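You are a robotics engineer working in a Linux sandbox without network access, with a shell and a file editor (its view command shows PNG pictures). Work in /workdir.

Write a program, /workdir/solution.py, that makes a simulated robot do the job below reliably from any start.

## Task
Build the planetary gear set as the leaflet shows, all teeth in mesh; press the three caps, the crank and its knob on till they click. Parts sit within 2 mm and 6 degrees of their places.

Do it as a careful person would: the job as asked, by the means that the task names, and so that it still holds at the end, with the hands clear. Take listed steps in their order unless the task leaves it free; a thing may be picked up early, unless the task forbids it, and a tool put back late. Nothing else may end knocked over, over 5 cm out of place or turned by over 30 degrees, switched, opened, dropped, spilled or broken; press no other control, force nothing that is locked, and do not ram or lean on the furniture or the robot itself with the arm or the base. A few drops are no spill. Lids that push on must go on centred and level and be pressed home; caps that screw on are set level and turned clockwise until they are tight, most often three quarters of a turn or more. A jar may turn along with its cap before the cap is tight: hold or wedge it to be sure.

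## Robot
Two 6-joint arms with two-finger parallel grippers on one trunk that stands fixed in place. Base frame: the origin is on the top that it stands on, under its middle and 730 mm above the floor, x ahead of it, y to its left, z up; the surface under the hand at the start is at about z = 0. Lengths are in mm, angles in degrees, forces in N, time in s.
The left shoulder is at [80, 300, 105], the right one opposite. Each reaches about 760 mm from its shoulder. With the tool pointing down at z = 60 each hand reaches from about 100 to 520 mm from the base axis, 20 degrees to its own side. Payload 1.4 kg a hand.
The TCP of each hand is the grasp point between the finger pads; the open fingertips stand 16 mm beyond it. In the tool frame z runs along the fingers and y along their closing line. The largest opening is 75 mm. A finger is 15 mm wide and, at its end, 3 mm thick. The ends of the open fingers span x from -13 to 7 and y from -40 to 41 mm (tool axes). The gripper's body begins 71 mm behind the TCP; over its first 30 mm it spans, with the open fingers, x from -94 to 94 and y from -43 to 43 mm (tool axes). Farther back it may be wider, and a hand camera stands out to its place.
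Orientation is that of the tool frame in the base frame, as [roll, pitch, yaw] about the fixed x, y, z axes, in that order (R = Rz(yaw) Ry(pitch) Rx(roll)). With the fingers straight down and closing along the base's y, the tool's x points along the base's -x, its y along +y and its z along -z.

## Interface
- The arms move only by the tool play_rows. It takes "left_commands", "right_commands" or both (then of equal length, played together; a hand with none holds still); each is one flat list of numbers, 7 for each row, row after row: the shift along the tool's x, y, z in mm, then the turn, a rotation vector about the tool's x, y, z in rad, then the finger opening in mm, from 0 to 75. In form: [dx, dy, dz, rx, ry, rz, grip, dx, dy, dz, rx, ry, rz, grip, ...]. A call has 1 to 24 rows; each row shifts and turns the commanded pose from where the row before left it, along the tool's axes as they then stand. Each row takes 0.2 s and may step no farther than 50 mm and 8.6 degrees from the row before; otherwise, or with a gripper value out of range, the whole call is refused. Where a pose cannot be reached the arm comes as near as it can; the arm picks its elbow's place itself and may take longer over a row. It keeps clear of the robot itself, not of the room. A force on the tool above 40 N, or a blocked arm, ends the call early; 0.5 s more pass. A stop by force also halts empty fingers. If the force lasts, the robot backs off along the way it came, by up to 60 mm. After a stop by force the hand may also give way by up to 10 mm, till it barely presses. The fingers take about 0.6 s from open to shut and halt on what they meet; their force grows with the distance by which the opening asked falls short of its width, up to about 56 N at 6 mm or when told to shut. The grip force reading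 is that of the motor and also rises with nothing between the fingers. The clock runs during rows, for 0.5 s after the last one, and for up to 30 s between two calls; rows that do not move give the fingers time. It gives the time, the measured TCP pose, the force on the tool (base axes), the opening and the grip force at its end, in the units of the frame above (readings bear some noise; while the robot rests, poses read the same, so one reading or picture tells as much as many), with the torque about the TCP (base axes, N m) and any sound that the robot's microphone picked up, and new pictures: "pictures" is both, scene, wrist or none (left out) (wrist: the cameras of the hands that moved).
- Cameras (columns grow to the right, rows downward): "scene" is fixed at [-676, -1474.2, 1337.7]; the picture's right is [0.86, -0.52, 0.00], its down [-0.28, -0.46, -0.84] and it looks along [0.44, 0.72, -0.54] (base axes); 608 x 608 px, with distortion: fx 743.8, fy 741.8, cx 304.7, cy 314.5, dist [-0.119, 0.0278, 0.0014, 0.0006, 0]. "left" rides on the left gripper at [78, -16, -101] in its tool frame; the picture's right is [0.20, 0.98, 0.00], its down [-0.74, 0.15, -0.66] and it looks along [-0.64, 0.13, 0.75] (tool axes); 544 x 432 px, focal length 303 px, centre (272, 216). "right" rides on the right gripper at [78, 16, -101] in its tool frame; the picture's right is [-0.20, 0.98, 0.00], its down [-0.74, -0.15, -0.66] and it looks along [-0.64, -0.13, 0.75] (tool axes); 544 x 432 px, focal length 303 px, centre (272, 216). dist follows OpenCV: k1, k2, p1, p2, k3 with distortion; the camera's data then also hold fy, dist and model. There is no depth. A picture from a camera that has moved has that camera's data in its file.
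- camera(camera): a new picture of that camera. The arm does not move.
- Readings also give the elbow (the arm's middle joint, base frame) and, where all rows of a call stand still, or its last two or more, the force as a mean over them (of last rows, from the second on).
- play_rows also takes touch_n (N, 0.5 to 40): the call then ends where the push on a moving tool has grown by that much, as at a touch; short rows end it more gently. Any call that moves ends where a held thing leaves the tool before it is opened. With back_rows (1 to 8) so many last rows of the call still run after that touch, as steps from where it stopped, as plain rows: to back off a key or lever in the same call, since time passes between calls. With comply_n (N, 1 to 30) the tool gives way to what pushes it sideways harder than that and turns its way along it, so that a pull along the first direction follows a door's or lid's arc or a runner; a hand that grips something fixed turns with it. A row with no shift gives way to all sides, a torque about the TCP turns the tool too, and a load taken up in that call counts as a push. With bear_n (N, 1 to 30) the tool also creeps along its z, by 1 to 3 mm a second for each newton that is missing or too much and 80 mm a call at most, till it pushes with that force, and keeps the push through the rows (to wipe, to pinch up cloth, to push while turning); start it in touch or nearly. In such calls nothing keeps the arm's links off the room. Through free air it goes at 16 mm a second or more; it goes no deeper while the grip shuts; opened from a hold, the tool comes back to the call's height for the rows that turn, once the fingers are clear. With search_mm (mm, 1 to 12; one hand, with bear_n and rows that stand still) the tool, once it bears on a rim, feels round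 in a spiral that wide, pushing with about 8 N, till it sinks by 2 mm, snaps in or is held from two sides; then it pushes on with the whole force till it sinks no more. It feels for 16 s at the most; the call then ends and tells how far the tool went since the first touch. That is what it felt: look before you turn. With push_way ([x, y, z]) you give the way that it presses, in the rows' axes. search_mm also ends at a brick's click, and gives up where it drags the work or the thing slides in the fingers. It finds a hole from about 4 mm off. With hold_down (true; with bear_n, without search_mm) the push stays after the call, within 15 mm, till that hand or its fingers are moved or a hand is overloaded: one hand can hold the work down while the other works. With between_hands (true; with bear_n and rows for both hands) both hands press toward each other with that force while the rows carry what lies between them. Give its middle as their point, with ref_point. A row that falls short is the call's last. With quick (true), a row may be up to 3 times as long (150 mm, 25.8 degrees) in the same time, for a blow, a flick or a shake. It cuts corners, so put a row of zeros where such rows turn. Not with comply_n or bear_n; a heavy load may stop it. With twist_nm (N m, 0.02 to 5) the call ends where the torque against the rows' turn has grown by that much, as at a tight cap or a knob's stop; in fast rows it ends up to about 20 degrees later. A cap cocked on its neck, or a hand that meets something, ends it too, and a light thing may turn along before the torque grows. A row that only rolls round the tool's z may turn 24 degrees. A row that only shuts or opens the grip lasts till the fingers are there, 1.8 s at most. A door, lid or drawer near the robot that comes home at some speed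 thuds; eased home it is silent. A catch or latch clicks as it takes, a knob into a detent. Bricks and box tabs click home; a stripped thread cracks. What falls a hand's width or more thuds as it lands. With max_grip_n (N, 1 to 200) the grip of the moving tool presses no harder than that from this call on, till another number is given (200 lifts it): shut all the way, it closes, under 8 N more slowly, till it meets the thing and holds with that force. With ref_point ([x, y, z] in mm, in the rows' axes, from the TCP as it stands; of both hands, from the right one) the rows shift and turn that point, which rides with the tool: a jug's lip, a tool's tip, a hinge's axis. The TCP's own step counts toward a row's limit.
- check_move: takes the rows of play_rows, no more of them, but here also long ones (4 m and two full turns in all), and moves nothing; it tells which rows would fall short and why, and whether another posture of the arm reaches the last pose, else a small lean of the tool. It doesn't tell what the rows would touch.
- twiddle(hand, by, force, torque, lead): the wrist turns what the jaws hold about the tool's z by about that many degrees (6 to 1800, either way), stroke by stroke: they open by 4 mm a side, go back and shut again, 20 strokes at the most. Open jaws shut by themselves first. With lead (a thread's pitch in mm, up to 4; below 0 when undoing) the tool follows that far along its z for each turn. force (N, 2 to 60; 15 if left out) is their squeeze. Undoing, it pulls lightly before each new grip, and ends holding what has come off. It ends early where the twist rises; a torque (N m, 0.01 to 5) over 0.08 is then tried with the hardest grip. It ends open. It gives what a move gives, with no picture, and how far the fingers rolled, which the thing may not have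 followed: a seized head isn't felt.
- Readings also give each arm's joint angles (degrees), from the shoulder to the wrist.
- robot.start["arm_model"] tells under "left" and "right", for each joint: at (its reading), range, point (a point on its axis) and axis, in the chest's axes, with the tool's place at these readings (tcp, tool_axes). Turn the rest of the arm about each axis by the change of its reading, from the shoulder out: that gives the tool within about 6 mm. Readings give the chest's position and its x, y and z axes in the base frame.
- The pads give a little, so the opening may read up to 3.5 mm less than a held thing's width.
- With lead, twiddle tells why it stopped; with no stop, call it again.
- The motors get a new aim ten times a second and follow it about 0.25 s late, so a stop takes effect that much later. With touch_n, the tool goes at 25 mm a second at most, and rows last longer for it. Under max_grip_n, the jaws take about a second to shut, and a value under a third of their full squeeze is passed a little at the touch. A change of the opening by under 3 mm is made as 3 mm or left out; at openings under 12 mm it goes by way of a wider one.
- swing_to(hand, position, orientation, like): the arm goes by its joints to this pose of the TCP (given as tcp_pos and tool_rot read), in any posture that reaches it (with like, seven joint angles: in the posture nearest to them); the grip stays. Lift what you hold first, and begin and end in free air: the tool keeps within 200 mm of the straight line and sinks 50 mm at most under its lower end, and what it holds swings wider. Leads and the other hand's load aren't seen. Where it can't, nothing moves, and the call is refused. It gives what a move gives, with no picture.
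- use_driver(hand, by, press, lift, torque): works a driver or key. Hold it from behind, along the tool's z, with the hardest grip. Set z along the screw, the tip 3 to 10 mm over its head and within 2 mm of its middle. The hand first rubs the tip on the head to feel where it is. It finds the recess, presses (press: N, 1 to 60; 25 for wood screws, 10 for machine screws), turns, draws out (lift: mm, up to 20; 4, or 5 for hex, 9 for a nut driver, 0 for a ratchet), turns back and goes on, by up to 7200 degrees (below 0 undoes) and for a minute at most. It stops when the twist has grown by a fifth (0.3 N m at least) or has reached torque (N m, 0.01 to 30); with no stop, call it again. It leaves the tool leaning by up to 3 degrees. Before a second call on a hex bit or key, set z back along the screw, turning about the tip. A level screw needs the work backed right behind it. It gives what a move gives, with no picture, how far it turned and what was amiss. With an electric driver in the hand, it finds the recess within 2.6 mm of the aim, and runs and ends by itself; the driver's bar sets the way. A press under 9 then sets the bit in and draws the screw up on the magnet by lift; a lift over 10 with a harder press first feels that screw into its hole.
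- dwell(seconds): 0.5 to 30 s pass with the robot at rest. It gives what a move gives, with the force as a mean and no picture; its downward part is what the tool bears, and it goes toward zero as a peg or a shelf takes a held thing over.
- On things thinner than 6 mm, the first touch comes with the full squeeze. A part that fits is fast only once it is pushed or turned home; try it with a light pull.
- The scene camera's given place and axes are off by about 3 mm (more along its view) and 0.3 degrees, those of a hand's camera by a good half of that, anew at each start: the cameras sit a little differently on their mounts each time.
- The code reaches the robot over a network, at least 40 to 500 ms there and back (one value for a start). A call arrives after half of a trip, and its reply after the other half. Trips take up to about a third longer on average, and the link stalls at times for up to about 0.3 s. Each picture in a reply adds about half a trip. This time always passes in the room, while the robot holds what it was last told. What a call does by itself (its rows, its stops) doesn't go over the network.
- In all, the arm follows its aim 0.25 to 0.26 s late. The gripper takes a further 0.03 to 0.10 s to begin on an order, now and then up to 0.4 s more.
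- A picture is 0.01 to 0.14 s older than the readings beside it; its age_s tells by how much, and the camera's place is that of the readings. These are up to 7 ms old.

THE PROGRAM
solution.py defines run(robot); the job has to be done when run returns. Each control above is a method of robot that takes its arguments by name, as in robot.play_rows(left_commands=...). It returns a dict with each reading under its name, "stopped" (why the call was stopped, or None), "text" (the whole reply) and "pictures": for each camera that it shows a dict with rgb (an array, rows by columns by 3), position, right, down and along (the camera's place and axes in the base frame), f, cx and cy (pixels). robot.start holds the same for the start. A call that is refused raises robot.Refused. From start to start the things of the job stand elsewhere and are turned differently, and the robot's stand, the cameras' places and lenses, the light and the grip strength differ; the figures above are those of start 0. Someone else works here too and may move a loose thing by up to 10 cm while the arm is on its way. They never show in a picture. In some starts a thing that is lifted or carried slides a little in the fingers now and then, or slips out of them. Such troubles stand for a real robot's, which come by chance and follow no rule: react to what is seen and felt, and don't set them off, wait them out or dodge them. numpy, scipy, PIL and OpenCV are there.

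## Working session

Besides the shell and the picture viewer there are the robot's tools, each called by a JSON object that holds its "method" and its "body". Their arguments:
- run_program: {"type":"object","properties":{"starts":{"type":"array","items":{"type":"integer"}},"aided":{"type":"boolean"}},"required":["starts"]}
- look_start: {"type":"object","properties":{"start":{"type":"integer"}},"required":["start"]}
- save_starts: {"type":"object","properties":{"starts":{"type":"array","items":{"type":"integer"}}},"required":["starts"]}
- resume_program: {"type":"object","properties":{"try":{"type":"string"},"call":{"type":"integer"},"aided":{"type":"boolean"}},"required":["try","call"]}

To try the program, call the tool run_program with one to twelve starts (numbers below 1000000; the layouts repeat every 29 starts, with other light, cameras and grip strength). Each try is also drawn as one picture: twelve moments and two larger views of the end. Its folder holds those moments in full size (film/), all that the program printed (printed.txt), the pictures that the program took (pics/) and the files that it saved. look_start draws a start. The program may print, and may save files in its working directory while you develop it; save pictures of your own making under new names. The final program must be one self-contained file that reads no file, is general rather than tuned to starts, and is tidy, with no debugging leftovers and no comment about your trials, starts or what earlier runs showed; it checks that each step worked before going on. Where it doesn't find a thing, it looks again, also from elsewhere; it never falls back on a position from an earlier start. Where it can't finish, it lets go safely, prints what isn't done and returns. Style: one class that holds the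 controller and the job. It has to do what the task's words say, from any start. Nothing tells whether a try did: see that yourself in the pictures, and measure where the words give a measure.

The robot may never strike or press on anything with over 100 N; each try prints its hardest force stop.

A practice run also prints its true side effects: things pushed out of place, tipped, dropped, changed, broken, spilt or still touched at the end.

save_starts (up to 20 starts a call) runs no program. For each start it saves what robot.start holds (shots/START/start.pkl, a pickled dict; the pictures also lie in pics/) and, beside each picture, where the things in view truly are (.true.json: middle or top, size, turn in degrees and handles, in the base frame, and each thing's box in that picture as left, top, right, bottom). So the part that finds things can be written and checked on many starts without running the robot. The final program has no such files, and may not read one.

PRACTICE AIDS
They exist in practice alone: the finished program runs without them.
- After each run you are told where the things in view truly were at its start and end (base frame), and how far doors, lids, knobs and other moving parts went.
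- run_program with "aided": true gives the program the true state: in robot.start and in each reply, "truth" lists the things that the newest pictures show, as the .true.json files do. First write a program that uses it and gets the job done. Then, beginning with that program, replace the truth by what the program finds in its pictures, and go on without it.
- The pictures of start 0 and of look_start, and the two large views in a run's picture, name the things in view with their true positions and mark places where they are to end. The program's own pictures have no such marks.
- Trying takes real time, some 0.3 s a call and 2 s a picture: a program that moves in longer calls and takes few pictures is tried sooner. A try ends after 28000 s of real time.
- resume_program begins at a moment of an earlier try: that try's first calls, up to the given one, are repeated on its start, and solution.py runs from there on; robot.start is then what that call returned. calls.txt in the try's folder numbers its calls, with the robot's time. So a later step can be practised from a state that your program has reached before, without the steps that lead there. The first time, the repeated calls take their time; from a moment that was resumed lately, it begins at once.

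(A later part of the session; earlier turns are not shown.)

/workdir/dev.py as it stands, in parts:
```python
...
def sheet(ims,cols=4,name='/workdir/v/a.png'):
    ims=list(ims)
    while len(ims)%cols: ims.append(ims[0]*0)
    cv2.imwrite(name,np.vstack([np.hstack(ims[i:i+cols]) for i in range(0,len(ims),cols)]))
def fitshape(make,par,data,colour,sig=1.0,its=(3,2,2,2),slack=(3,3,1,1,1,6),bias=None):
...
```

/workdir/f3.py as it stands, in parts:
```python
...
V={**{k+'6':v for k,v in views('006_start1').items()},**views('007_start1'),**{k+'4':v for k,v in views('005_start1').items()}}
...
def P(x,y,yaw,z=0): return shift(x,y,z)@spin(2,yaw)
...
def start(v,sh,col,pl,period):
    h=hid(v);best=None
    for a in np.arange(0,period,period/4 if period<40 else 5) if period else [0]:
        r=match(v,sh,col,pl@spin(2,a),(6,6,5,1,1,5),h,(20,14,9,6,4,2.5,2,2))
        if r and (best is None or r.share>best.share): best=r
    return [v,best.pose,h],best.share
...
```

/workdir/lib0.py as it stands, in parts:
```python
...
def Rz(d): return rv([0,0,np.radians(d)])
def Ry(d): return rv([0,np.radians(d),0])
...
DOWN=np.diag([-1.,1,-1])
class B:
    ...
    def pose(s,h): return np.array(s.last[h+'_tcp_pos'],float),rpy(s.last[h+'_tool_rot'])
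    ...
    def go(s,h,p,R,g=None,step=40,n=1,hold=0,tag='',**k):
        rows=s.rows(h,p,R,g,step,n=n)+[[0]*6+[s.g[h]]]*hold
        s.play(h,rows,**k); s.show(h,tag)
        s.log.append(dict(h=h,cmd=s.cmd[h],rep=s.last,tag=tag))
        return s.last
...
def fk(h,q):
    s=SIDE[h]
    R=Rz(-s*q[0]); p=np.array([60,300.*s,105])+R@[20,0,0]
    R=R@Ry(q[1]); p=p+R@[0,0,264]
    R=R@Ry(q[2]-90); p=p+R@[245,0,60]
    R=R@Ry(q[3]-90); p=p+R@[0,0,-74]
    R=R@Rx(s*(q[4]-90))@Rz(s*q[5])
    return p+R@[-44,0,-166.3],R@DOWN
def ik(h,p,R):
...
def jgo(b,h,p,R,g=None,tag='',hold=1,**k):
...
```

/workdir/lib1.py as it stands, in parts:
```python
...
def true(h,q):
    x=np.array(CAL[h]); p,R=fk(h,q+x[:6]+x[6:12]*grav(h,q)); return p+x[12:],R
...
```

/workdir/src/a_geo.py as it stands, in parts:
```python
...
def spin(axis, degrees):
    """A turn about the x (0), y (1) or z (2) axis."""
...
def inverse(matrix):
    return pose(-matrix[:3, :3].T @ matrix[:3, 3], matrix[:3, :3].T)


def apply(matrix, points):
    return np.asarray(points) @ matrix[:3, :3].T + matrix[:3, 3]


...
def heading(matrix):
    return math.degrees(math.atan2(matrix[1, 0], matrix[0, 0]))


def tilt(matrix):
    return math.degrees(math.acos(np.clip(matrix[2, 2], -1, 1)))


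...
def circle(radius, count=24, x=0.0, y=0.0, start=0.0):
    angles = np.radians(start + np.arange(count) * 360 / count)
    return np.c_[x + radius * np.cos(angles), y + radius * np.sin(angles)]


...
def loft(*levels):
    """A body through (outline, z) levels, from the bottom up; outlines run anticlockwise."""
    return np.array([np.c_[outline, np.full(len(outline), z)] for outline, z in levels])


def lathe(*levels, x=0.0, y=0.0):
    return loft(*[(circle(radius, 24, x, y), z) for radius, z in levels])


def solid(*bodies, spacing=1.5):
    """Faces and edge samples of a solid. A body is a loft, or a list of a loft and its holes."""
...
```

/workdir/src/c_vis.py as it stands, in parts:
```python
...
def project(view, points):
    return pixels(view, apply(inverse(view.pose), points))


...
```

View /workdir/v/b.png

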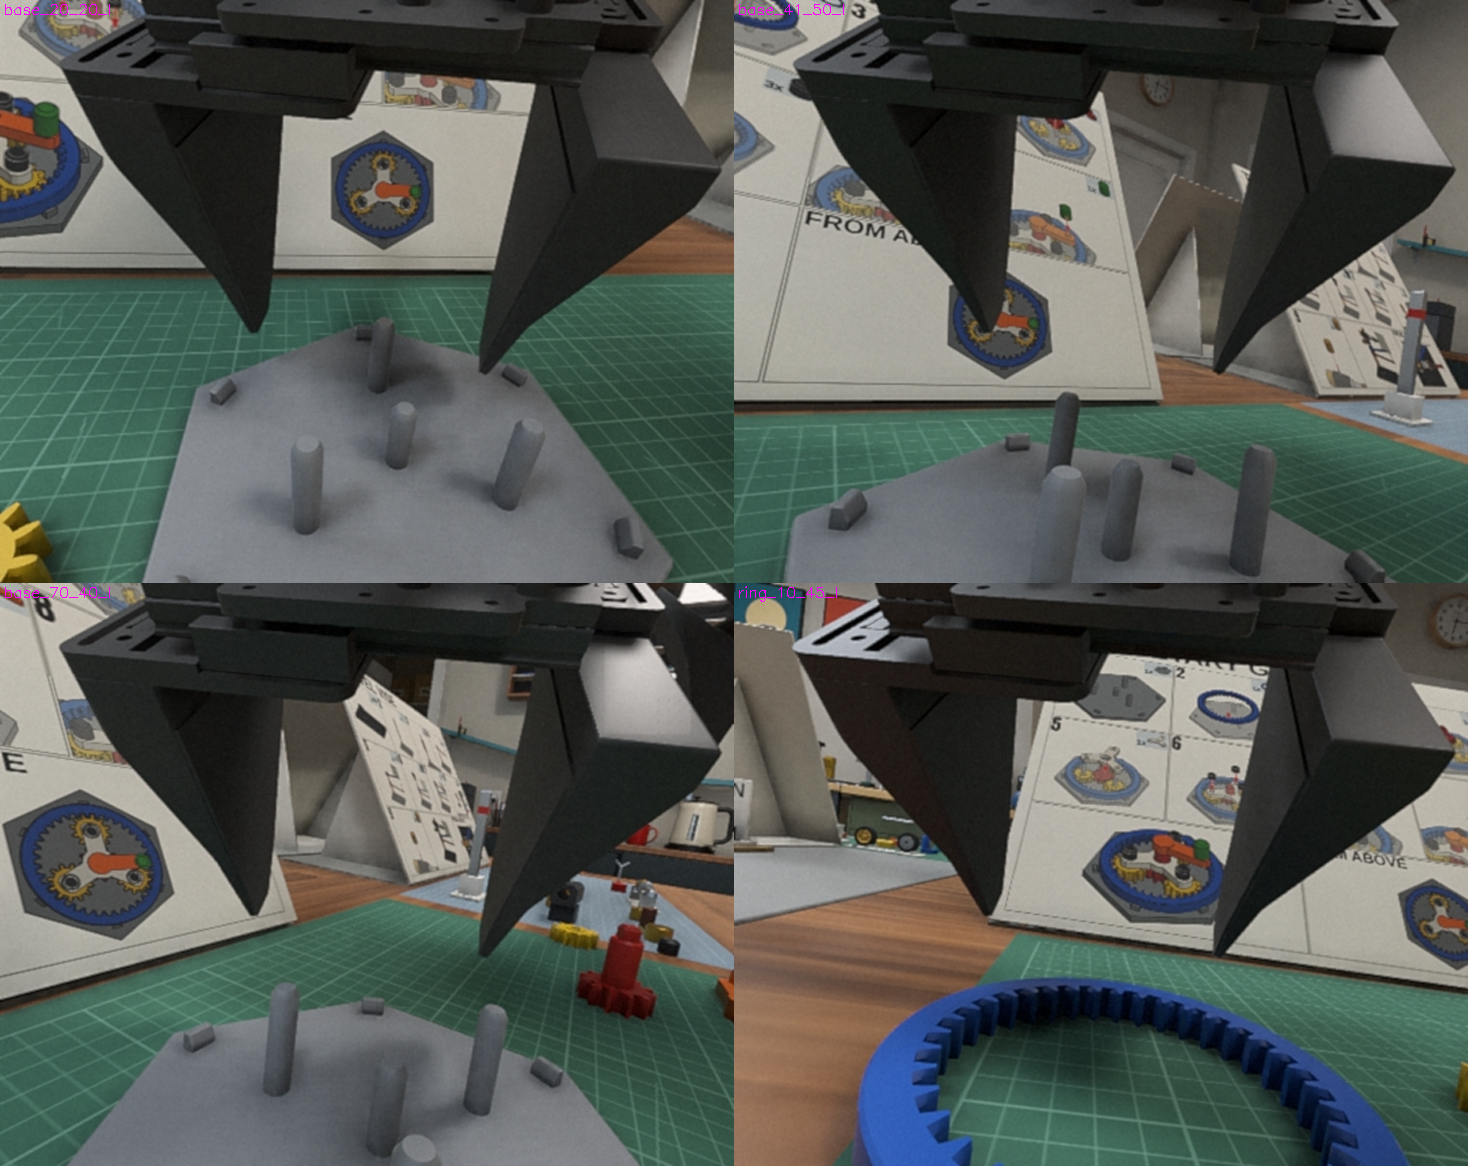

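```bash
cd /workdir && cat > f5.py <<'EOF'
from f3 import *
def base(p):
    pins=[lathe((p.rp,p.h),(p.rp,36-p.c),(p.rt,36),x=x,y=y) for x,y in circle(30,3)]
    pins.append(lathe((p.rp,p.h),(p.rp,p.zc-p.c),(p.rt,p.zc)))
    lugs=[loft(*[(box(a,p.l1,-p.lw,p.lw)@spin(2,60*k)[:2,:2].T,z) for a,z in((p.l0,p.h),(p.l0,p.h+p.lh-p.lc),(p.l0+p.lc,p.h+p.lh))]) for k in range(6)]
    return solid(loft((circle(70,6),0),(circle(70,6),p.h)),*pins,*lugs,spacing=1.7)
par=dict(h=6,rp=3.5,c=3,rt=2.2,zc=28,l0=56.5,l1=60.5,lw=4,lh=4,lc=2)
keys=['base -41 50_l','base -70 40_l','base -20 20_l']+[k for k in V if k.startswith('cal_l')][::3]
sh=base(Record(**par)); data=[]
for k in keys:
    d,s=start(V[k],sh,'grey',P(360,40,0,-3),0); data.append(d); print(k,s)
sh=fitshape(base,par,data,'grey',sig=dict(lc=.3,l0=.3,l1=.3,lw=.3),slack=(4,4,4,1,1,6))
def full(v,sh,pl,size=720,box=None):
    local=inverse(v.pose)@pl; sight=inverse(local)[:3,3]-sh.points
    a,b=np.sum(sight*sh.left,1),np.sum(sight*sh.right,1)
    m=(a*b<0)|((a>0)&(b>0)&(np.sum(sh.left*sh.right,1)<.9))
    u=project(v,apply(pl,sh.points[m])); lo,hi=np.array(box).reshape(2,2); c=(lo+hi)/2; k=size/((hi-lo).max())
    M=np.array([[k,0,size/2-k*c[0]],[0,k,size/2-k*c[1]]]); im=cv2.warpAffine((255*(v.rgb[...,::-1]/255.)**.75).astype('u1'),M,(size,size),flags=cv2.INTER_CUBIC)
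    for p in u@M[:,:2].T+M[:,2]: cv2.circle(im,(int(p[0]*8),int(p[1]*8)),8,(255,0,255),-1,cv2.LINE_AA,3)
    return im[::-1,::-1]
for d in data: print(d[1][:3,3],heading(d[1]),tilt(d[1]))
sheet([full(data[2][0],sh,data[2][1],box=(60,-40,330,230)),full(data[0][0],sh,data[0][1],box=(200,-60,480,220))],2)
EOF
time python f5.py
```

```text
base -41 50_l 0.6666666666666666
base -70 40_l 0.6910112359550562
base -20 20_l 0.8848484848484849
cal_l4 0.9955555555555555
cal_l+++4 0.9957081545064378
cal_l++++++4 0.9951923076923077
cal_l+++++++++4 1.0
cal_l++++++++++++4 0.9712918660287081
cal_l+++++++++++++++4 0.9941520467836257
cal_l++++++++++++++++++4 0.9948979591836735
cal_l+++++++++++++++++++++4 1.0
{'h': 7.82, 'rp': 3.53, 'c': 1.85, 'rt': 2.07, 'zc': 29.71, 'l0': 56.62, 'l1': 60.93, 'lw': 3.84, 'lh': 5.46, 'lc': 2.12}
[357.65  40.48  -2.99] 0.2872710120932538 0.3039804482172065
[358.98  40.7   -2.54] 0.33172795389709725 0.3811604337273285
[359.19  39.69  -2.16] 0.14625223190184486 0.06122731483804767
[361.15  39.2   -1.8 ] 0.025066173343517434 0.153319079645434
[360.26  40.78  -2.4 ] 0.04682853535811113 0.103456849523451
[361.52  41.35  -2.64] 0.2669305161613828 0.1677840556443003
[359.32  38.95  -2.75] -0.019299170607202033 0.8958061409370056
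[360.74  40.84  -2.51] 0.22302314826877834 0.20374187039487265
[361.06  40.63  -2.78] 0.14288038882945592 0.23679521293724654
[360.22  38.76  -2.5 ] -0.041305042293022065 0.5348157515634223
[360.52  40.89  -3.07] 0.15340797255144362 0.3052425376229306
real	0m14.436s
user	0m22.016s
sys	0m0.538s
```

View /workdir/v/a.png

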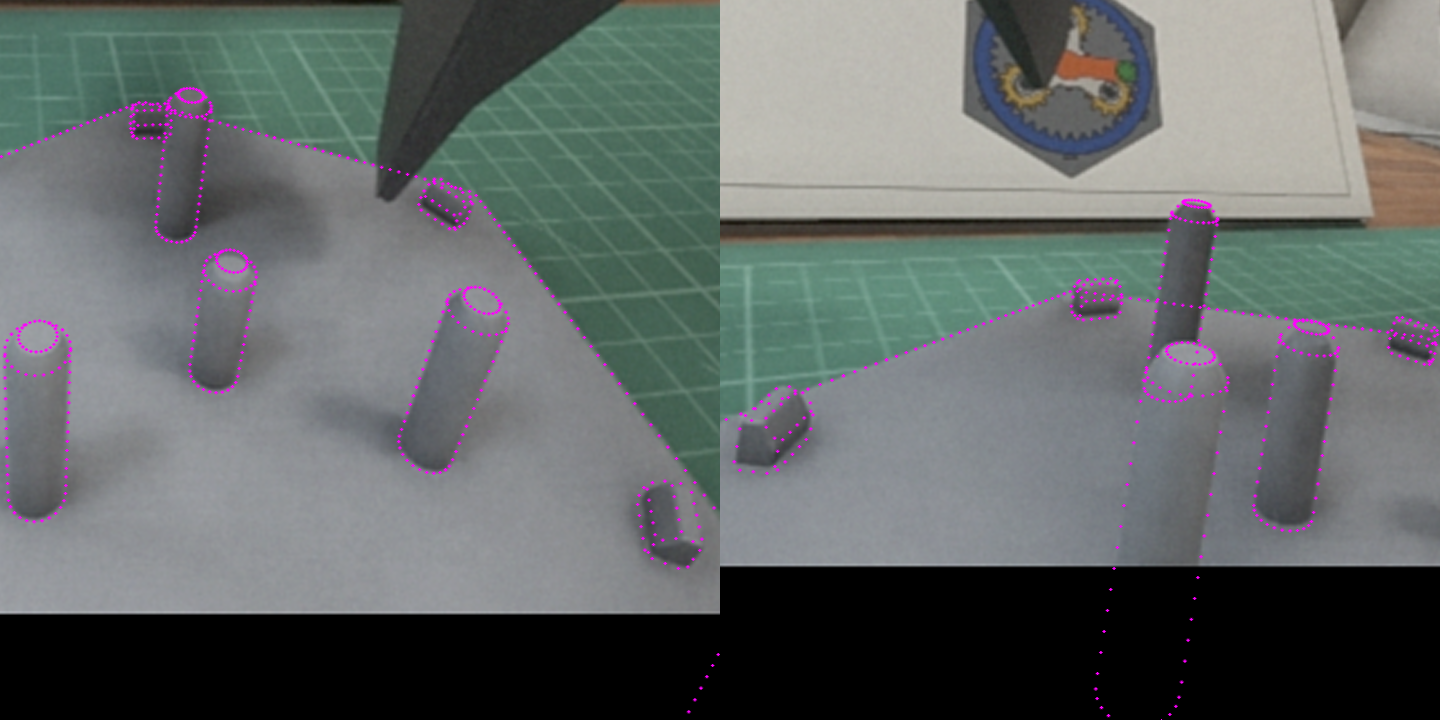

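```bash
cd /workdir
cat > e5.py <<'EOF'
def run(robot):
    b=B(robot); h='left'; out=[]
    p,R=b.pose(h); b.go(h,p+[-60,0,30],R)
    for P,Rt in (([330,150,90],Rz(-30)@DOWN),([450,100,90],Rz(-20)@Ry(-25)@DOWN)):
        jgo(b,h,np.array(P,float),Rt)
        q0=ik(h,*b.cmd[h])
        for j in range(6):
            st=0.15 if j<3 else .3
            seq=[1]*8+[-1]*12+[1]*4
            q=q0.copy(); rec=[]
            for s in seq:
                q[j]+=s*st; b.go(h,*fk(h,q)); rec.append((q.copy(),ik(h,*b.pose(h)),b.last[h+'_wrist_force']))
            out.append(rec)
            print('joint',j,'cmd',np.round([r[0][j]-q0[j] for r in rec],2).tolist()); print('    got',np.round([r[1][j]-q0[j] for r in rec],2).tolist())
    print(b.last['text']); print({k:v for k,v in b.last.items() if k not in('text','pictures')})
    pickle.dump(out,open('small.pkl','wb'))
EOF
cat lib0.py e5.py > solution.py
```

```text
(no output)
```

{"method": "run_program", "body": {"starts": [1,2]}}

```text
start 1: the program ran to its end; ended at 244 s after 291 calls; force stops 0; side effects: none; picture: runs/008_start1/film.png
truly, at the start (base frame, mm): gear base middle [360.0, 40.0, 18.0], turned -90.0 degrees; ring gear middle [332.0, 255.0, 6.0], turned -102.0 degrees; planet gear middle [328.0, -229.0, 6.0], turned 12.0 degrees; planet gear middle [340.0, 139.0, 6.0], turned 7.0 degrees; planet gear middle [188.0, 4.0, 6.0], turned -13.0 degrees; sun gear middle [307.0, -119.0, 21.0], turned -71.0 degrees; planet carrier middle [131.0, 134.0, 4.0], turned 128.0 degrees; pin cap middle [257.0, 89.0, 6.0], turned 140.0 degrees; pin cap middle [231.0, 198.0, 6.0], turned -76.0 degrees; pin cap middle [263.0, -266.0, 6.0], turned -4.0 degrees; crank arm middle [245.0, -165.0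, 9.0], turned -93.0 degrees; crank knob middle [245.0, 46.0, 7.0], turned -134.0 degrees; square stem middle [435.0, -330.0, 60.0], turned -90.0 degrees; vise head middle [340.0, -305.0, 23.0], turned -98.0 degrees; brass sleeve middle [350.0, -375.0, 18.0], turned -82.0 degrees; rotary crank middle [267.0, -319.0, 12.0], turned -80.0 degrees
truly, at the end (base frame, mm): gear base middle [360.0, 40.0, 18.0], turned -90.0 degrees; ring gear middle [332.0, 255.0, 6.0], turned -102.0 degrees; planet gear middle [328.0, -229.0, 6.0], turned 12.0 degrees; planet gear middle [340.0, 139.0, 6.0], turned 7.0 degrees; planet gear middle [188.0, 4.0, 6.0], turned -13.0 degrees; sun gear middle [307.0, -119.0, 21.0], turned -71.0 degrees; planet carrier middle [131.0, 134.0, 4.0], turned 128.0 degrees; pin cap middle [257.0, 89.0, 6.0], turned 140.0 degrees; pin cap middle [231.0, 198.0, 6.0], turned -76.0 degrees; pin cap middle [263.0, -266.0, 6.0], turned -4.0 degrees; crank arm middle [245.0, -165.0, 9.0], turned -93.0 degrees; crank knob middle [245.0, 46.0, 7.0], turned -134.0 degrees; square stem middle [435.0, -330.0, 60.0], turned -90.0 degrees; vise head middle [340.0, -305.0, 23.0], turned -98.0 degrees; gear set leaflet middle [588.0, 116.0, 133.0], turned -91.0 degrees; brass sleeve middle [350.0, -375.0, 18.0], turned -82.0 degrees
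.3, -0.14, 0.07, -0.17, -0.44, -0.48, 0.11, 0.25, 0.23]
joint 3 cmd [0.3, 0.6, 0.9, 1.2, 1.5, 1.8, 2.1, 2.4, 2.1, 1.8, 1.5, 1.2, 0.9, 0.6, 0.3, 0.0, -0.3, -0.6, -0.9, -1.2, -0.9, -0.6, -0.3, 0.0]
    got [-0.05, 0.1, 0.85, 0.7, 0.89, 1.52, 1.51, 2.19, 1.83, 1.79, 1.71, 1.43, 1.17, 0.66, 0.43, 0.19, 0.01, -0.45, -0.74, -1.03, -1.14, -1.06, -1.1, -0.32]
joint 4 cmd [0.3, 0.6, 0.9, 1.2, 1.5, 1.8, 2.1, 2.4, 2.1, 1.8, 1.5, 1.2, 0.9, 0.6, 0.3, 0.0, -0.3, -0.6, -0.9, -1.2, -0.9, -0.6, -0.3, 0.0]
    got [0.1, 0.49, 0.81, 1.06, 1.09, 1.72, 1.76, 2.02, 2.06, 2.01, 1.65, 1.69, 0.97, 0.62, 0.73, 0.38, -0.17, -0.49, -0.73, -1.07, -1.04, -0.52, -0.69, -0.08]
joint 5 cmd [0.3, 0.6, 0.9, 1.2, 1.5, 1.8, 2.1, 2.4, 2.1, 1.8, 1.5, 1.2, 0.9, 0.6, 0.3, 0.0, -0.3, -0.6, -0.9, -1.2, -0.9, -0.6, -0.3, 0.0]
    got [0.08, 0.49, 0.89, 1.11, 1.42, 1.65, 1.93, 2.17, 2.09, 2.13, 1.66, 1.19, 1.12, 0.76, 0.33, 0.38, -0.17, -0.6, -0.55, -1.05, -1.07, -0.65, -0.29, -0.02]
clock: 243.8
left_tcp_pos: [449.0, 100.2, 89.1]
left_tool_rot: [179.9, 24.9, 159.9]
left_wrist_force: [-1.7, 1.2, -0.5]
left_moment: [-0.01, 0.0, -0.02]
left_opening: 75.1
left_grip_force: 0.0
left_joint angles: [27.7, 23.5, 0.0, 85.2, 46.7, 93.3, 6.9]
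left_elbow: [170.8, 242.0, 347.0]
right_tcp_pos: [398.8, -296.6, 118.5]
right_tool_rot: [179.7, -1.6, -179.9]
right_wrist_force: [0.5, 0.1, 0.1]
right_moment: [-0.03, 0.03, -0.03]
right_opening: 75.1
right_grip_force: 0.0
right_joint angles: [0.4, 26.5, 0.0, 73.6, 81.5, 89.7, 0.3]
right_elbow: [197.8, -299.1, 341.1]
left joints allow a turn about the tool's z of: [130.0, -110.0]
chest position: [0.0, -0.2, 105.1]
chest axes: [[1.0, 0.0, 0.0], [0.0, 1.0, 0.0], [0.0, 0.0, 1.0]]
{'stopped': None, 'clock': 243.8, 'left_tcp_pos': [449.0, 100.2, 89.1], 'left_tool_rot': [179.9, 24.9, 159.9], 'left_wrist_force': [-1.7, 1.2, -0.5], 'left_moment': [-0.01, 0.0, -0.02], 'left_opening': 75.1, 'left_grip_force': 0.0, 'left_joint angles': [27.7, 23.5, 0.0, 85.2, 46.7, 93.3, 6.9], 'left_elbow': [170.8, 242.0, 347.0], 'right_tcp_pos': [398.8, -296.6, 118.5], 'right_tool_rot': [179.7, -1.6, -179.9], 'right_wrist_force': [0.5, 0.1, 0.1], 'right_moment': [-0.03, 0.03, -0.03], 'right_opening': 75.1, 'right_grip_force': 0.0, 'right_joint angles': [0.4, 26.5, 0.0, 73.6, 81.5, 89.7, 0.3], 'right_elbow': [197.8, -299.1, 341.1], "left joints allow a turn about the tool's z of": [130.0, -110.0], 'chest position': [0.0, -0.2, 105.1], 'chest axes': [[1.0, 0.0, 0.0], [0.0, 1.0, 0.0], [0.0, 0.0, 1.0]]}

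start 2: the program ran to its end; ended at 226 s after 291 calls; force stops 0; side effects: none; picture: runs/008_start2/film.png
truly, at the start (base frame, mm): gear base middle [347.0, 20.0, 18.0], turned -78.0 degrees; ring gear middle [286.0, 312.0, 6.0], turned 173.0 degrees; planet gear middle [242.0, -140.0, 6.0], turned 16.0 degrees; planet gear middle [198.0, -224.0, 6.0], turned 141.0 degrees; planet gear middle [466.0, -20.0, 6.0], turned 94.0 degrees; sun gear middle [217.0, -26.0, 21.0], turned -22.0 degrees; planet carrier middle [128.0, 89.0, 4.0], turned -49.0 degrees; pin cap middle [392.0, 188.0, 6.0], turned -83.0 degrees; pin cap middle [374.0, -168.0, 6.0], turned -97.0 degrees; pin cap middle [447.0, -265.0, 6.0], turned 141.0 degrees; crank arm middle [217.0, 76.0, 9.0], turned 88.0 degrees; crank knob middle [373.0, -257.0, 7.0], turned -93.0 degrees; square stem middle [435.0, -330.0, 60.0], turned -90.0 degrees; vise head middle [340.0, -305.0, 23.0], turned -98.0 degrees; brass sleeve middle [350.0, -375.0, 18.0], turned -82.0 degrees; rotary crank middle [267.0, -319.0, 12.0], turned -80.0 degrees
truly, at the end (base frame, mm): gear base middle [347.0, 20.0, 18.0], turned -78.0 degrees; ring gear middle [286.0, 312.0, 6.0], turned 173.0 degrees; planet gear middle [242.0, -140.0, 6.0], turned 16.0 degrees; planet gear middle [198.0, -224.0, 6.0], turned 141.0 degrees; planet gear middle [466.0, -20.0, 6.0], turned 94.0 degrees; sun gear middle [217.0, -26.0, 21.0], turned -22.0 degrees; planet carrier middle [128.0, 89.0, 4.0], turned -49.0 degrees; pin cap middle [392.0, 188.0, 6.0], turned -83.0 degrees; pin cap middle [374.0, -168.0, 6.0], turned -97.0 degrees; pin cap middle [447.0, -265.0, 6.0], turned 141.0 degrees; crank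 arm middle [217.0, 76.0, 9.0], turned 88.0 degrees; crank knob middle [373.0, -257.0, 7.0], turned -93.0 degrees; square stem middle [435.0, -330.0, 60.0], turned -90.0 degrees; vise head middle [340.0, -305.0, 23.0], turned -98.0 degrees; brass sleeve middle [350.0, -375.0, 18.0], turned -82.0 degrees; gear set leaflet middle [594.0, 40.0, 133.0], turned -90.0 degrees
 0.41, 0.42, 0.25, -0.01, -0.03, -0.65, -0.66, 0.07, 0.2, 0.6]
joint 3 cmd [0.3, 0.6, 0.9, 1.2, 1.5, 1.8, 2.1, 2.4, 2.1, 1.8, 1.5, 1.2, 0.9, 0.6, 0.3, 0.0, -0.3, -0.6, -0.9, -1.2, -0.9, -0.6, -0.3, 0.0]
    got [-0.28, 0.52, 0.52, 1.14, 1.08, 1.09, 2.0, 1.87, 1.88, 1.66, 1.82, 1.27, 0.72, 0.72, 0.1, 0.16, -0.38, -0.66, -1.08, -1.09, -1.09, -1.08, -0.22, -0.39]
joint 4 cmd [0.3, 0.6, 0.9, 1.2, 1.5, 1.8, 2.1, 2.4, 2.1, 1.8, 1.5, 1.2, 0.9, 0.6, 0.3, 0.0, -0.3, -0.6, -0.9, -1.2, -0.9, -0.6, -0.3, 0.0]
    got [0.11, 0.21, 0.48, 0.89, 1.2, 1.48, 1.79, 2.17, 2.2, 1.76, 1.72, 1.28, 1.32, 0.56, 0.59, 0.3, -0.2, -0.46, -0.91, -0.83, -0.84, -0.86, -0.43, -0.45]
joint 5 cmd [0.3, 0.6, 0.9, 1.2, 1.5, 1.8, 2.1, 2.4, 2.1, 1.8, 1.5, 1.2, 0.9, 0.6, 0.3, 0.0, -0.3, -0.6, -0.9, -1.2, -0.9, -0.6, -0.3, 0.0]
    got [0.48, 0.45, 0.75, 1.11, 1.51, 1.51, 1.74, 2.27, 2.25, 2.02, 1.61, 1.3, 1.33, 0.78, 0.77, 0.4, 0.04, -0.31, -0.73, -0.99, -1.02, -0.65, -0.65, -0.23]
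clock: 226.0
left_tcp_pos: [449.0, 100.6, 89.4]
left_tool_rot: [179.8, 25.0, 159.7]
left_wrist_force: [0.1, 0.9, -0.5]
left_moment: [-0.01, 0.0, -0.04]
left_opening: 75.0
left_grip_force: 0.0
left_joint angles: [27.7, 23.3, 0.0, 85.3, 46.5, 93.3, 6.7]
left_elbow: [170.0, 242.0, 347.0]
right_tcp_pos: [398.3, -297.3, 120.5]
right_tool_rot: [179.8, -1.5, 180.0]
right_wrist_force: [0.1, -0.4, -0.3]
right_moment: [0.01, 0.01, 0.01]
right_opening: 75.0
right_grip_force: 0.1
right_joint angles: [0.3, 26.3, 0.0, 73.4, 81.8, 89.8, 0.3]
right_elbow: [197.1, -298.9, 342.0]
left joints allow a turn about the tool's z of: [130.0, -110.0]
chest position: [-0.1, 0.0, 105.1]
chest axes: [[1.0, 0.0, 0.0], [0.0, 1.0, 0.0], [0.0, 0.0, 1.0]]
{'stopped': None, 'clock': 226.0, 'left_tcp_pos': [449.0, 100.6, 89.4], 'left_tool_rot': [179.8, 25.0, 159.7], 'left_wrist_force': [0.1, 0.9, -0.5], 'left_moment': [-0.01, 0.0, -0.04], 'left_opening': 75.0, 'left_grip_force': 0.0, 'left_joint angles': [27.7, 23.3, 0.0, 85.3, 46.5, 93.3, 6.7], 'left_elbow': [170.0, 242.0, 347.0], 'right_tcp_pos': [398.3, -297.3, 120.5], 'right_tool_rot': [179.8, -1.5, 180.0], 'right_wrist_force': [0.1, -0.4, -0.3], 'right_moment': [0.01, 0.01, 0.01], 'right_opening': 75.0, 'right_grip_force': 0.1, 'right_joint angles': [0.3, 26.3, 0.0, 73.4, 81.8, 89.8, 0.3], 'right_elbow': [197.1, -298.9, 342.0], "left joints allow a turn about the tool's z of": [130.0, -110.0], 'chest position': [-0.1, 0.0, 105.1], 'chest axes': [[1.0, 0.0, 0.0], [0.0, 1.0, 0.0], [0.0, 0.0, 1.0]]}
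```

```bash
cd /workdir && cat > k2.py <<'EOF'
from lib0 import *
np.set_printoptions(precision=2,suppress=True,linewidth=200)
o=pickle.load(open('runs/008_start1/small.pkl','rb'))
for j in (0,1,2,5):
    print('joint',j)
    for qc,qm,F in o[j][:(24 if j in(1,5) else 14)]:
        pc,Rc=fk('left',qc); pm,Rm=fk('left',qm)
        print(' ',(qc-o[j][-1][0])[j].round(2),qm-qc,pm-pc,np.degrees(Rot.from_matrix(Rm@Rc.T).as_rotvec()),F)
EOF
python k2.py
```

```text
joint 0
  0.15 [-0.24 -0.14  0.19  0.15 -0.2  -0.09] [-0.91  1.41  0.1 ] [-0.07  0.27  0.15] [-2.1, 0.5, -1.6]
  0.3 [-0.4  -0.12  0.09  0.14 -0.2  -0.1 ] [-0.01  1.91  0.4 ] [-0.12  0.19  0.3 ] [-1.1, 1.8, -0.3]
  0.45 [-0.32 -0.11  0.12  0.09 -0.2  -0.07] [-0.21  1.52  0.2 ] [-0.12  0.19  0.25] [-1.3, 1.3, 0.6]
  0.6 [-0.19 -0.11  0.05  0.16 -0.2  -0.09] [-0.51  0.92  0.5 ] [-0.12  0.19  0.1 ] [-0.8, -0.2, 0.2]
  0.75 [-0.23 -0.03  0.01  0.12 -0.2  -0.08] [-0.11  0.92  0.2 ] [-0.12  0.19  0.15] [0.3, 0.9, -0.7]
  0.9 [-0.12 -0.02 -0.13  0.26 -0.2   0.08] [-0.41  0.22  0.8 ] [-0.12  0.19  0.2 ] [-0.1, 0.4, -1.1]
  1.05 [-0.14 -0.12  0.09  0.03 -0.2  -0.19] [-0.31  0.52  0.3 ] [-0.17  0.1  -0.05] [0.0, 1.4, -0.1]
  1.2 [-0.31 -0.11  0.08  0.04 -0.2  -0.21] [0.2  1.32 0.3 ] [-0.17  0.1   0.1 ] [1.1, -0.2, -0.3]
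  1.05 [-0.16 -0.11  0.08  0.04 -0.2  -0.21] [-0.21  0.62  0.3 ] [-0.17  0.1  -0.05] [0.9, 0.0, 0.1]
  0.9 [-0.21 -0.07 -0.08  0.06 -0.2  -0.21] [0.49 0.52 0.7 ] [-0.22  0.02 -0.  ] [3.7, -2.3, 1.6]
  0.75 [-0.1  -0.05 -0.09  0.04 -0.2   0.05] [ 0.19 -0.18  0.6 ] [-0.22  0.02  0.15] [1.1, -0.3, 1.3]
  0.6 [ 0.   -0.12  0.02  0.1  -0.2   0.  ] [-0.71 -0.28  0.6 ] [-0.17  0.1   0.  ] [-3.2, 1.9, -2.5]
  0.45 [ 0.16 -0.15  0.05  0.01 -0.2   0.01] [-0.91 -1.18  0.6 ] [-0.22  0.02 -0.15] [-0.7, -0.7, -0.6]
  0.3 [ 0.09 -0.05 -0.03  0.08 -0.2  -0.21] [-0.61 -0.69  0.4 ] [-0.17  0.1  -0.3 ] [-0.5, 0.0, 0.1]
joint 1
  0.15 [-0.22 -0.19  0.14  0.   -0.2   0.08] [-0.26  0.78  0.46] [-0.2   0.06  0.3 ] [-0.4, 0.1, -0.6]
  0.3 [-0.11 -0.25  0.12  0.02 -0.1  -0.11] [-0.33  0.66  0.81] [-0.13 -0.04  0.  ] [-4.2, 2.5, -0.7]
  0.45 [-0.11 -0.23 -0.01  0.09 -0.2  -0.11] [-0.19  0.24  1.27] [-0.24 -0.03  0.  ] [-0.3, 0.9, 0.4]
  0.6 [-0.09 -0.34  0.04 -0.09 -0.2  -0.09] [ 0.25 -0.18  1.52] [-0.37 -0.25  0.  ] [-3.0, 2.4, -0.3]
  0.75 [-0.08 -0.19 -0.03  0.06 -0.19 -0.08] [-0.11 -0.01  1.08] [-0.24 -0.04  0.  ] [-0.7, -0.7, 0.8]
  0.9 [-0.14 -0.41  0.15 -0.13 -0.19 -0.14] [0.14 0.27 1.44] [-0.36 -0.25  0.  ] [0.3, 0.3, 0.6]
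  1.05 [-0.1  -0.31  0.23 -0.17 -0.19 -0.  ] [-0.22  0.14  0.59] [-0.28 -0.12  0.1 ] [1.3, -0.5, 0.8]
  1.2 [-0.11 -0.43  0.26 -0.23 -0.19 -0.01] [-0.07  0.12  1.05] [-0.36 -0.26  0.1 ] [0.5, 0.4, 1.2]
  1.05 [-0.13 -0.23  0.21 -0.13 -0.19 -0.03] [-0.22  0.34  0.29] [-0.23 -0.04  0.1 ] [0.1, 0.0, 0.6]
  0.9 [-0.14 -0.16  0.27 -0.11 -0.19 -0.04] [-0.56  0.57 -0.26] [-0.16  0.09  0.1 ] [-0.4, 0.3, 0.0]
  0.75 [-0.1   0.13 -0.32  0.24 -0.19 -0.  ] [ 0.39 -0.21  0.68] [-0.14  0.14  0.1 ] [3.1, -1.8, 1.3]
  0.6 [-0.14  0.27 -0.31  0.34 -0.19 -0.03] [0.05 0.22 0.02] [-0.02  0.36  0.1 ] [-1.6, 0.0, 0.4]
  0.45 [-0.04  0.21 -0.02 -0.04 -0.19 -0.04] [ 0.01 -0.36 -1.03] [-0.09  0.23  0.  ] [-2.6, 1.1, -0.8]
  0.3 [-0.15  0.36 -0.04 -0.02 -0.19 -0.05] [ 0.27  0.16 -1.69] [-0.02  0.36  0.1 ] [0.2, -0.3, -0.1]
  0.15 [ 0.13  0.32  0.02 -0.09  0.1   0.13] [-0.06 -0.52 -1.74] [ 0.21  0.17 -0.  ] [3.9, -2.5, 1.6]
  0.0 [-0.    0.35 -0.09  0.04  0.    0.1 ] [ 0.1 -0.1 -1.4] [0.15 0.26 0.1 ] [0.2, -0.2, -1.0]
  -0.15 [-0.    0.5  -0.07  0.02  0.    0.1 ] [ 0.07 -0.08 -2.26] [0.22 0.39 0.1 ] [1.2, -1.0, -0.3]
  -0.3 [-0.03  0.61 -0.09  0.18  0.01  0.07] [-0.37  0.34 -2.61] [0.35 0.61 0.1 ] [0.9, -0.6, -0.5]
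  -0.45 [ 0.    0.18 -0.01 -0.12 -0.01  0.1 ] [ 0.4  -0.35 -0.97] [0.02 0.05 0.1 ] [1.1, -0.6, -1.1]
  -0.6 [-0.09  0.31  0.03  0.06 -0.    0.11] [-0.22  0.57 -1.63] [0.19 0.35 0.2 ] [-0.2, -0.3, -0.8]
  -0.45 [ 0.05  0.17 -0.01  0.19  0.1   0.05] [-0.7   0.35 -0.67] [0.26 0.26 0.  ] [-3.4, 2.4, -1.4]
  -0.3 [-0.06  0.02 -0.    0.09 -0.    0.04] [-0.17  0.44 -0.01] [0.05 0.09 0.1 ] [1.0, 0.4, 0.7]
  -0.15 [-0.07 -0.09  0.17 -0.13 -0.    0.03] [-0.03  0.42 -0.26] [-0.03 -0.04  0.1 ] [1.0, -1.1, -0.5]
  0.0 [-0.08 -0.27  0.21 -0.14 -0.    0.02] [-0.1  0.5  0.5] [-0.1  -0.17  0.1 ] [0.5, -0.6, 0.5]
joint 2
  0.15 [ 0.06 -0.03 -0.05  0.13  0.    0.16] [-0.49 -0.24  0.44] [0.03 0.04 0.1 ] [-0.1, 0.6, -0.8]
  0.3 [ 0.02 -0.   -0.24  0.14  0.    0.22] [ 0.32 -0.48  0.98] [-0.05 -0.09  0.2 ] [0.6, -0.1, 0.6]
  0.45 [-0.02 -0.08 -0.14  0.06  0.    0.18] [ 0.33 -0.22  0.92] [-0.07 -0.13  0.2 ] [0.3, -0.8, -0.2]
  0.6 [ 0.07 -0.    0.    0.3   0.01 -0.03] [-1.26  0.34  0.25] [ 0.16  0.26 -0.1 ] [-2.4, 1.7, -2.6]
  0.75 [ 0.01  0.05 -0.28  0.18  0.01  0.01] [ 0.46 -0.31  0.89] [-0.02 -0.05 -0.  ] [-1.1, -1.2, 0.5]
  0.9 [-0.03  0.   -0.14  0.14  0.01 -0.03] [0.17 0.15 0.62] [ 0.01 -0.01 -0.  ] [0.6, -0.6, 0.5]
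  1.05 [-0.03 -0.03  0.04  0.04  0.01  0.07] [-0.21  0.31  0.05] [0.04 0.04 0.1 ] [0.8, -1.1, -0.1]
  1.2 [ 0.07 -0.06 -0.05  0.01  0.01  0.07] [ 0.   -0.44  0.48] [-0.03 -0.1  -0.  ] [0.2, 0.3, 1.2]
  1.05 [0.03 0.01 0.02 0.11 0.01 0.13] [-0.61  0.11 -0.05] [0.09 0.12 0.1 ] [-1.3, 1.3, 0.1]
  0.9 [-0.   -0.01  0.1   0.11  0.01  0.1 ] [-0.83  0.45 -0.18] [0.11 0.17 0.1 ] [-1.0, 1.0, -1.0]
  0.75 [-0.    0.11 -0.32  0.36  0.01  0.1 ] [-0.04 -0.01  0.89] [0.08 0.12 0.1 ] [-1.3, 1.0, -1.3]
  0.6 [ 0.02  0.13 -0.15  0.32  0.01  0.02] [-0.66  0.24  0.15] [ 0.16  0.26 -0.  ] [-0.5, 0.9, -0.7]
  0.45 [0.08 0.14 0.02 0.09 0.01 0.08] [-0.67 -0.12 -0.68] [ 0.13  0.21 -0.  ] [-1.4, 2.1, -1.2]
  0.3 [-0.05  0.08  0.22 -0.01  0.01  0.05] [-0.78  0.72 -1.22] [0.15 0.26 0.1 ] [0.0, -0.1, -0.7]
joint 5
  0.3 [ 0.06  0.07  0.02 -0.09 -0.2  -0.34] [-0.09 -0.7  -0.5 ] [-0.17  0.1  -0.4 ] [0.3, 0.1, 0.5]
  0.6 [-0.09  0.06  0.03 -0.09 -0.3  -0.39] [ 0.13 -0.2  -0.5 ] [-0.26  0.15 -0.3 ] [0.6, -0.9, 0.8]
  0.9 [-0.05  0.12  0.   -0.02 -0.1  -0.05] [ 0.04  0.   -0.6 ] [-0.04  0.14  0.  ] [-0.8, 1.9, -0.4]
  1.2 [-0.01  0.07  0.02 -0.09  0.   -0.31] [ 0.35  0.1  -0.5 ] [ 0.   0.  -0.3] [1.0, -0.2, 0.3]
  1.5 [ 0.    0.05  0.05 -0.1  -0.   -0.3 ] [ 0.26  0.11 -0.5 ] [-0.   0.  -0.3] [1.2, 0.3, 0.6]
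  1.8 [ 0.04  0.    0.09 -0.09  0.   -0.26] [-0.03  0.01 -0.4 ] [ 0.  -0.  -0.3] [1.5, -0.1, 0.2]
  2.1 [ 0.14  0.07 -0.08  0.    0.   -0.16] [-0.02 -0.69 -0.1 ] [ 0.  -0.  -0.3] [2.3, -0.9, 1.3]
  2.4 [ 0.12  0.06 -0.06 -0.   -0.   -0.18] [-0.01 -0.59 -0.1 ] [-0.   0.  -0.3] [2.8, -1.4, 2.0]
  2.1 [ 0.02  0.13 -0.12  0.08 -0.    0.02] [ 0.08 -0.19 -0.2 ] [ 0.05  0.09 -0.  ] [0.7, 0.6, -0.3]
  1.8 [ 0.07  0.13 -0.14  0.1  -0.   -0.03] [-0.03 -0.39 -0.1 ] [ 0.05  0.09 -0.1 ] [-0.2, 0.5, -0.3]
  1.5 [ 0.06  0.15 -0.16  0.11 -0.    0.26] [-0.04 -0.59 -0.1 ] [0.05 0.09 0.2 ] [-0.4, 0.3, -0.2]
  1.2 [ 0.09  0.1  -0.06  0.07 -0.    0.29] [-0.35 -0.6  -0.2 ] [0.05 0.09 0.2 ] [0.5, -0.8, 0.2]
  0.9 [ 0.09  0.09 -0.06  0.07 -0.    0.29] [-0.36 -0.6  -0.2 ] [0.05 0.09 0.2 ] [-0.3, 0.1, -0.1]
  0.6 [-0.05  0.12 -0.05  0.03  0.    0.15] [ 0.13  0.1  -0.4 ] [0.05 0.09 0.2 ] [-0.3, -0.1, 0.3]
  0.3 [ 0.02  0.13 -0.08  0.06  0.    0.12] [ 0.01 -0.2  -0.3 ] [0.05 0.09 0.1 ] [0.4, 0.1, 1.0]
  -0.0 [ 0.04  0.11 -0.07  0.05  0.    0.14] [-0.1 -0.3 -0.3] [0.05 0.09 0.1 ] [0.0, -0.4, -0.6]
  -0.3 [ 0.05  0.12 -0.08  0.05  0.    0.15] [-0.12 -0.4  -0.3 ] [0.05 0.09 0.1 ] [0.3, 0.3, 0.5]
  -0.6 [-0.    0.11 -0.08  0.07  0.   -0.  ] [ 0.07  0.   -0.2 ] [0.05 0.09 0.  ] [-0.8, 0.6, 0.1]
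  -0.9 [ 0.01  0.12 -0.1   0.08  0.    0.31] [-0.05 -0.3  -0.2 ] [0.05 0.09 0.3 ] [-0.6, 0.4, -0.9]
  -1.2 [ 0.05  0.12 -0.1   0.08  0.    0.35] [-0.17 -0.49 -0.2 ] [0.05 0.09 0.3 ] [0.2, -0.1, 0.4]
  -0.9 [ 0.05  0.12 -0.1   0.08  0.    0.05] [-0.05 -0.3  -0.2 ] [ 0.05  0.09 -0.  ] [-0.7, 0.0, -0.9]
  -0.6 [ 0.03  0.12 -0.1   0.08  0.   -0.17] [ 0.07 -0.1  -0.2 ] [ 0.05  0.09 -0.2 ] [-0.7, 0.4, -1.0]
  -0.3 [ 0.03  0.03  0.   -0.04  0.   -0.17] [ 0.08 -0.1  -0.2 ] [ 0.  -0.  -0.2] [-0.3, -0.6, 0.0]
  0.0 [-0.03  0.12 -0.09  0.07  0.   -0.13] [ 0.2  0.2 -0.2] [ 0.05  0.09 -0.1 ] [0.0, 0.3, 0.6]
```

```bash
cd /workdir
cat > lay.py <<'EOF'
import json,glob,numpy as np,cv2
N={'gear base':(128,128,128),'ring gear':(255,80,0),'planet gear':(0,220,220),'sun gear':(0,0,255),'planet carrier':(255,255,255),'pin cap':(0,0,0),'crank arm':(0,140,255),'crank knob':(0,200,0)}
def truth(s):
    T=[]
    for f in sorted(glob.glob(f'/workdir/shots/{s%29}/pics/*.true.json')):
        for x in json.load(open(f))['things']:
            if not any(y['name']==x['name'] and y['centre']==x['centre'] for y in T): T.append(x)
    return T
if __name__=='__main__':
    im=np.full((760,1100,3),170,'u1'); P=lambda x,y:(int(550-y),int(720-x))
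    for s in range(29):
        T=truth(s); L=[x for x in T if 'leaflet' in x['name']]
        print(s,sum(x['name'] in N for x in T),[(x['name'][:4],x['centre'][:2],x['size']) for x in L][:2],[x['centre'][:2] for x in T if x['name']=='square stem'],[(x['name'][:9],x['centre'][:2]) for x in T if x['name'] in N and x['centre'][0]>500])
        for x in T:
            if x['name'] in N: cv2.circle(im,P(*x['centre'][:2]),9 if 'base' in x['name'] else 5,N[x['name']],-1)
            else: cv2.drawMarker(im,P(*x['centre'][:2]),(160,0,160),1,6)
    for y in(300,-300):
        for r in(50,200,450,600): cv2.circle(im,P(60,y),r,(90,90,90))
    cv2.imwrite('v/a.png',im)
EOF
python lay.py
```

```text
0 10 [] [[485.0, -230.0]] [('sun gear', [507.0, -82.0])]
1 12 [] [[435.0, -330.0]] []
2 12 [] [[435.0, -330.0]] []
3 12 [] [[485.0, -330.0]] []
4 11 [] [[485.0, -330.0]] [('planet ge', [548.0, -210.0]), ('planet ca', [541.0, 325.0]), ('pin cap', [514.0, -69.0])]
5 12 [] [] []
6 12 [] [[435.0, -380.0]] []
7 11 [] [[435.0, -380.0]] [('planet ge', [501.0, -264.0])]
8 12 [] [[435.0, -380.0]] []
9 12 [] [[435.0, -380.0]] []
10 12 [] [[435.0, -380.0]] []
11 12 [] [] []
12 12 [] [[485.0, -330.0]] [('sun gear', [591.0, -230.0]), ('crank arm', [528.0, -223.0])]
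13 10 [] [[485.0, -130.0]] []
14 11 [] [[435.0, -330.0]] []
15 11 [] [] [('sun gear', [589.0, -125.0])]
16 12 [] [] []
17 12 [] [[485.0, -330.0]] [('planet ge', [572.0, -220.0])]
18 12 [] [[485.0, -380.0]] [('pin cap', [514.0, -130.0]), ('crank arm', [595.0, -300.0])]
19 12 [] [[485.0, -230.0]] [('planet ge', [504.0, -71.0])]
20 12 [] [] []
21 12 [] [[485.0, -280.0]] []
22 11 [] [[485.0, -380.0]] [('planet ge', [504.0, 12.0]), ('pin cap', [513.0, 122.0])]
23 12 [] [[485.0, -330.0]] []
24 12 [] [[485.0, -380.0]] []
25 11 [] [[435.0, -380.0]] []
26 12 [] [] [('pin cap', [513.0, 127.0])]
27 11 [('trav', [644.0, -420.0], [420.0, 193.0, 265.0])] [] [('sun gear', [504.0, 83.0]), ('pin cap', [510.0, 180.0])]
28 12 [] [[485.0, -330.0]] [('pin cap', [507.0, 38.0])]
```

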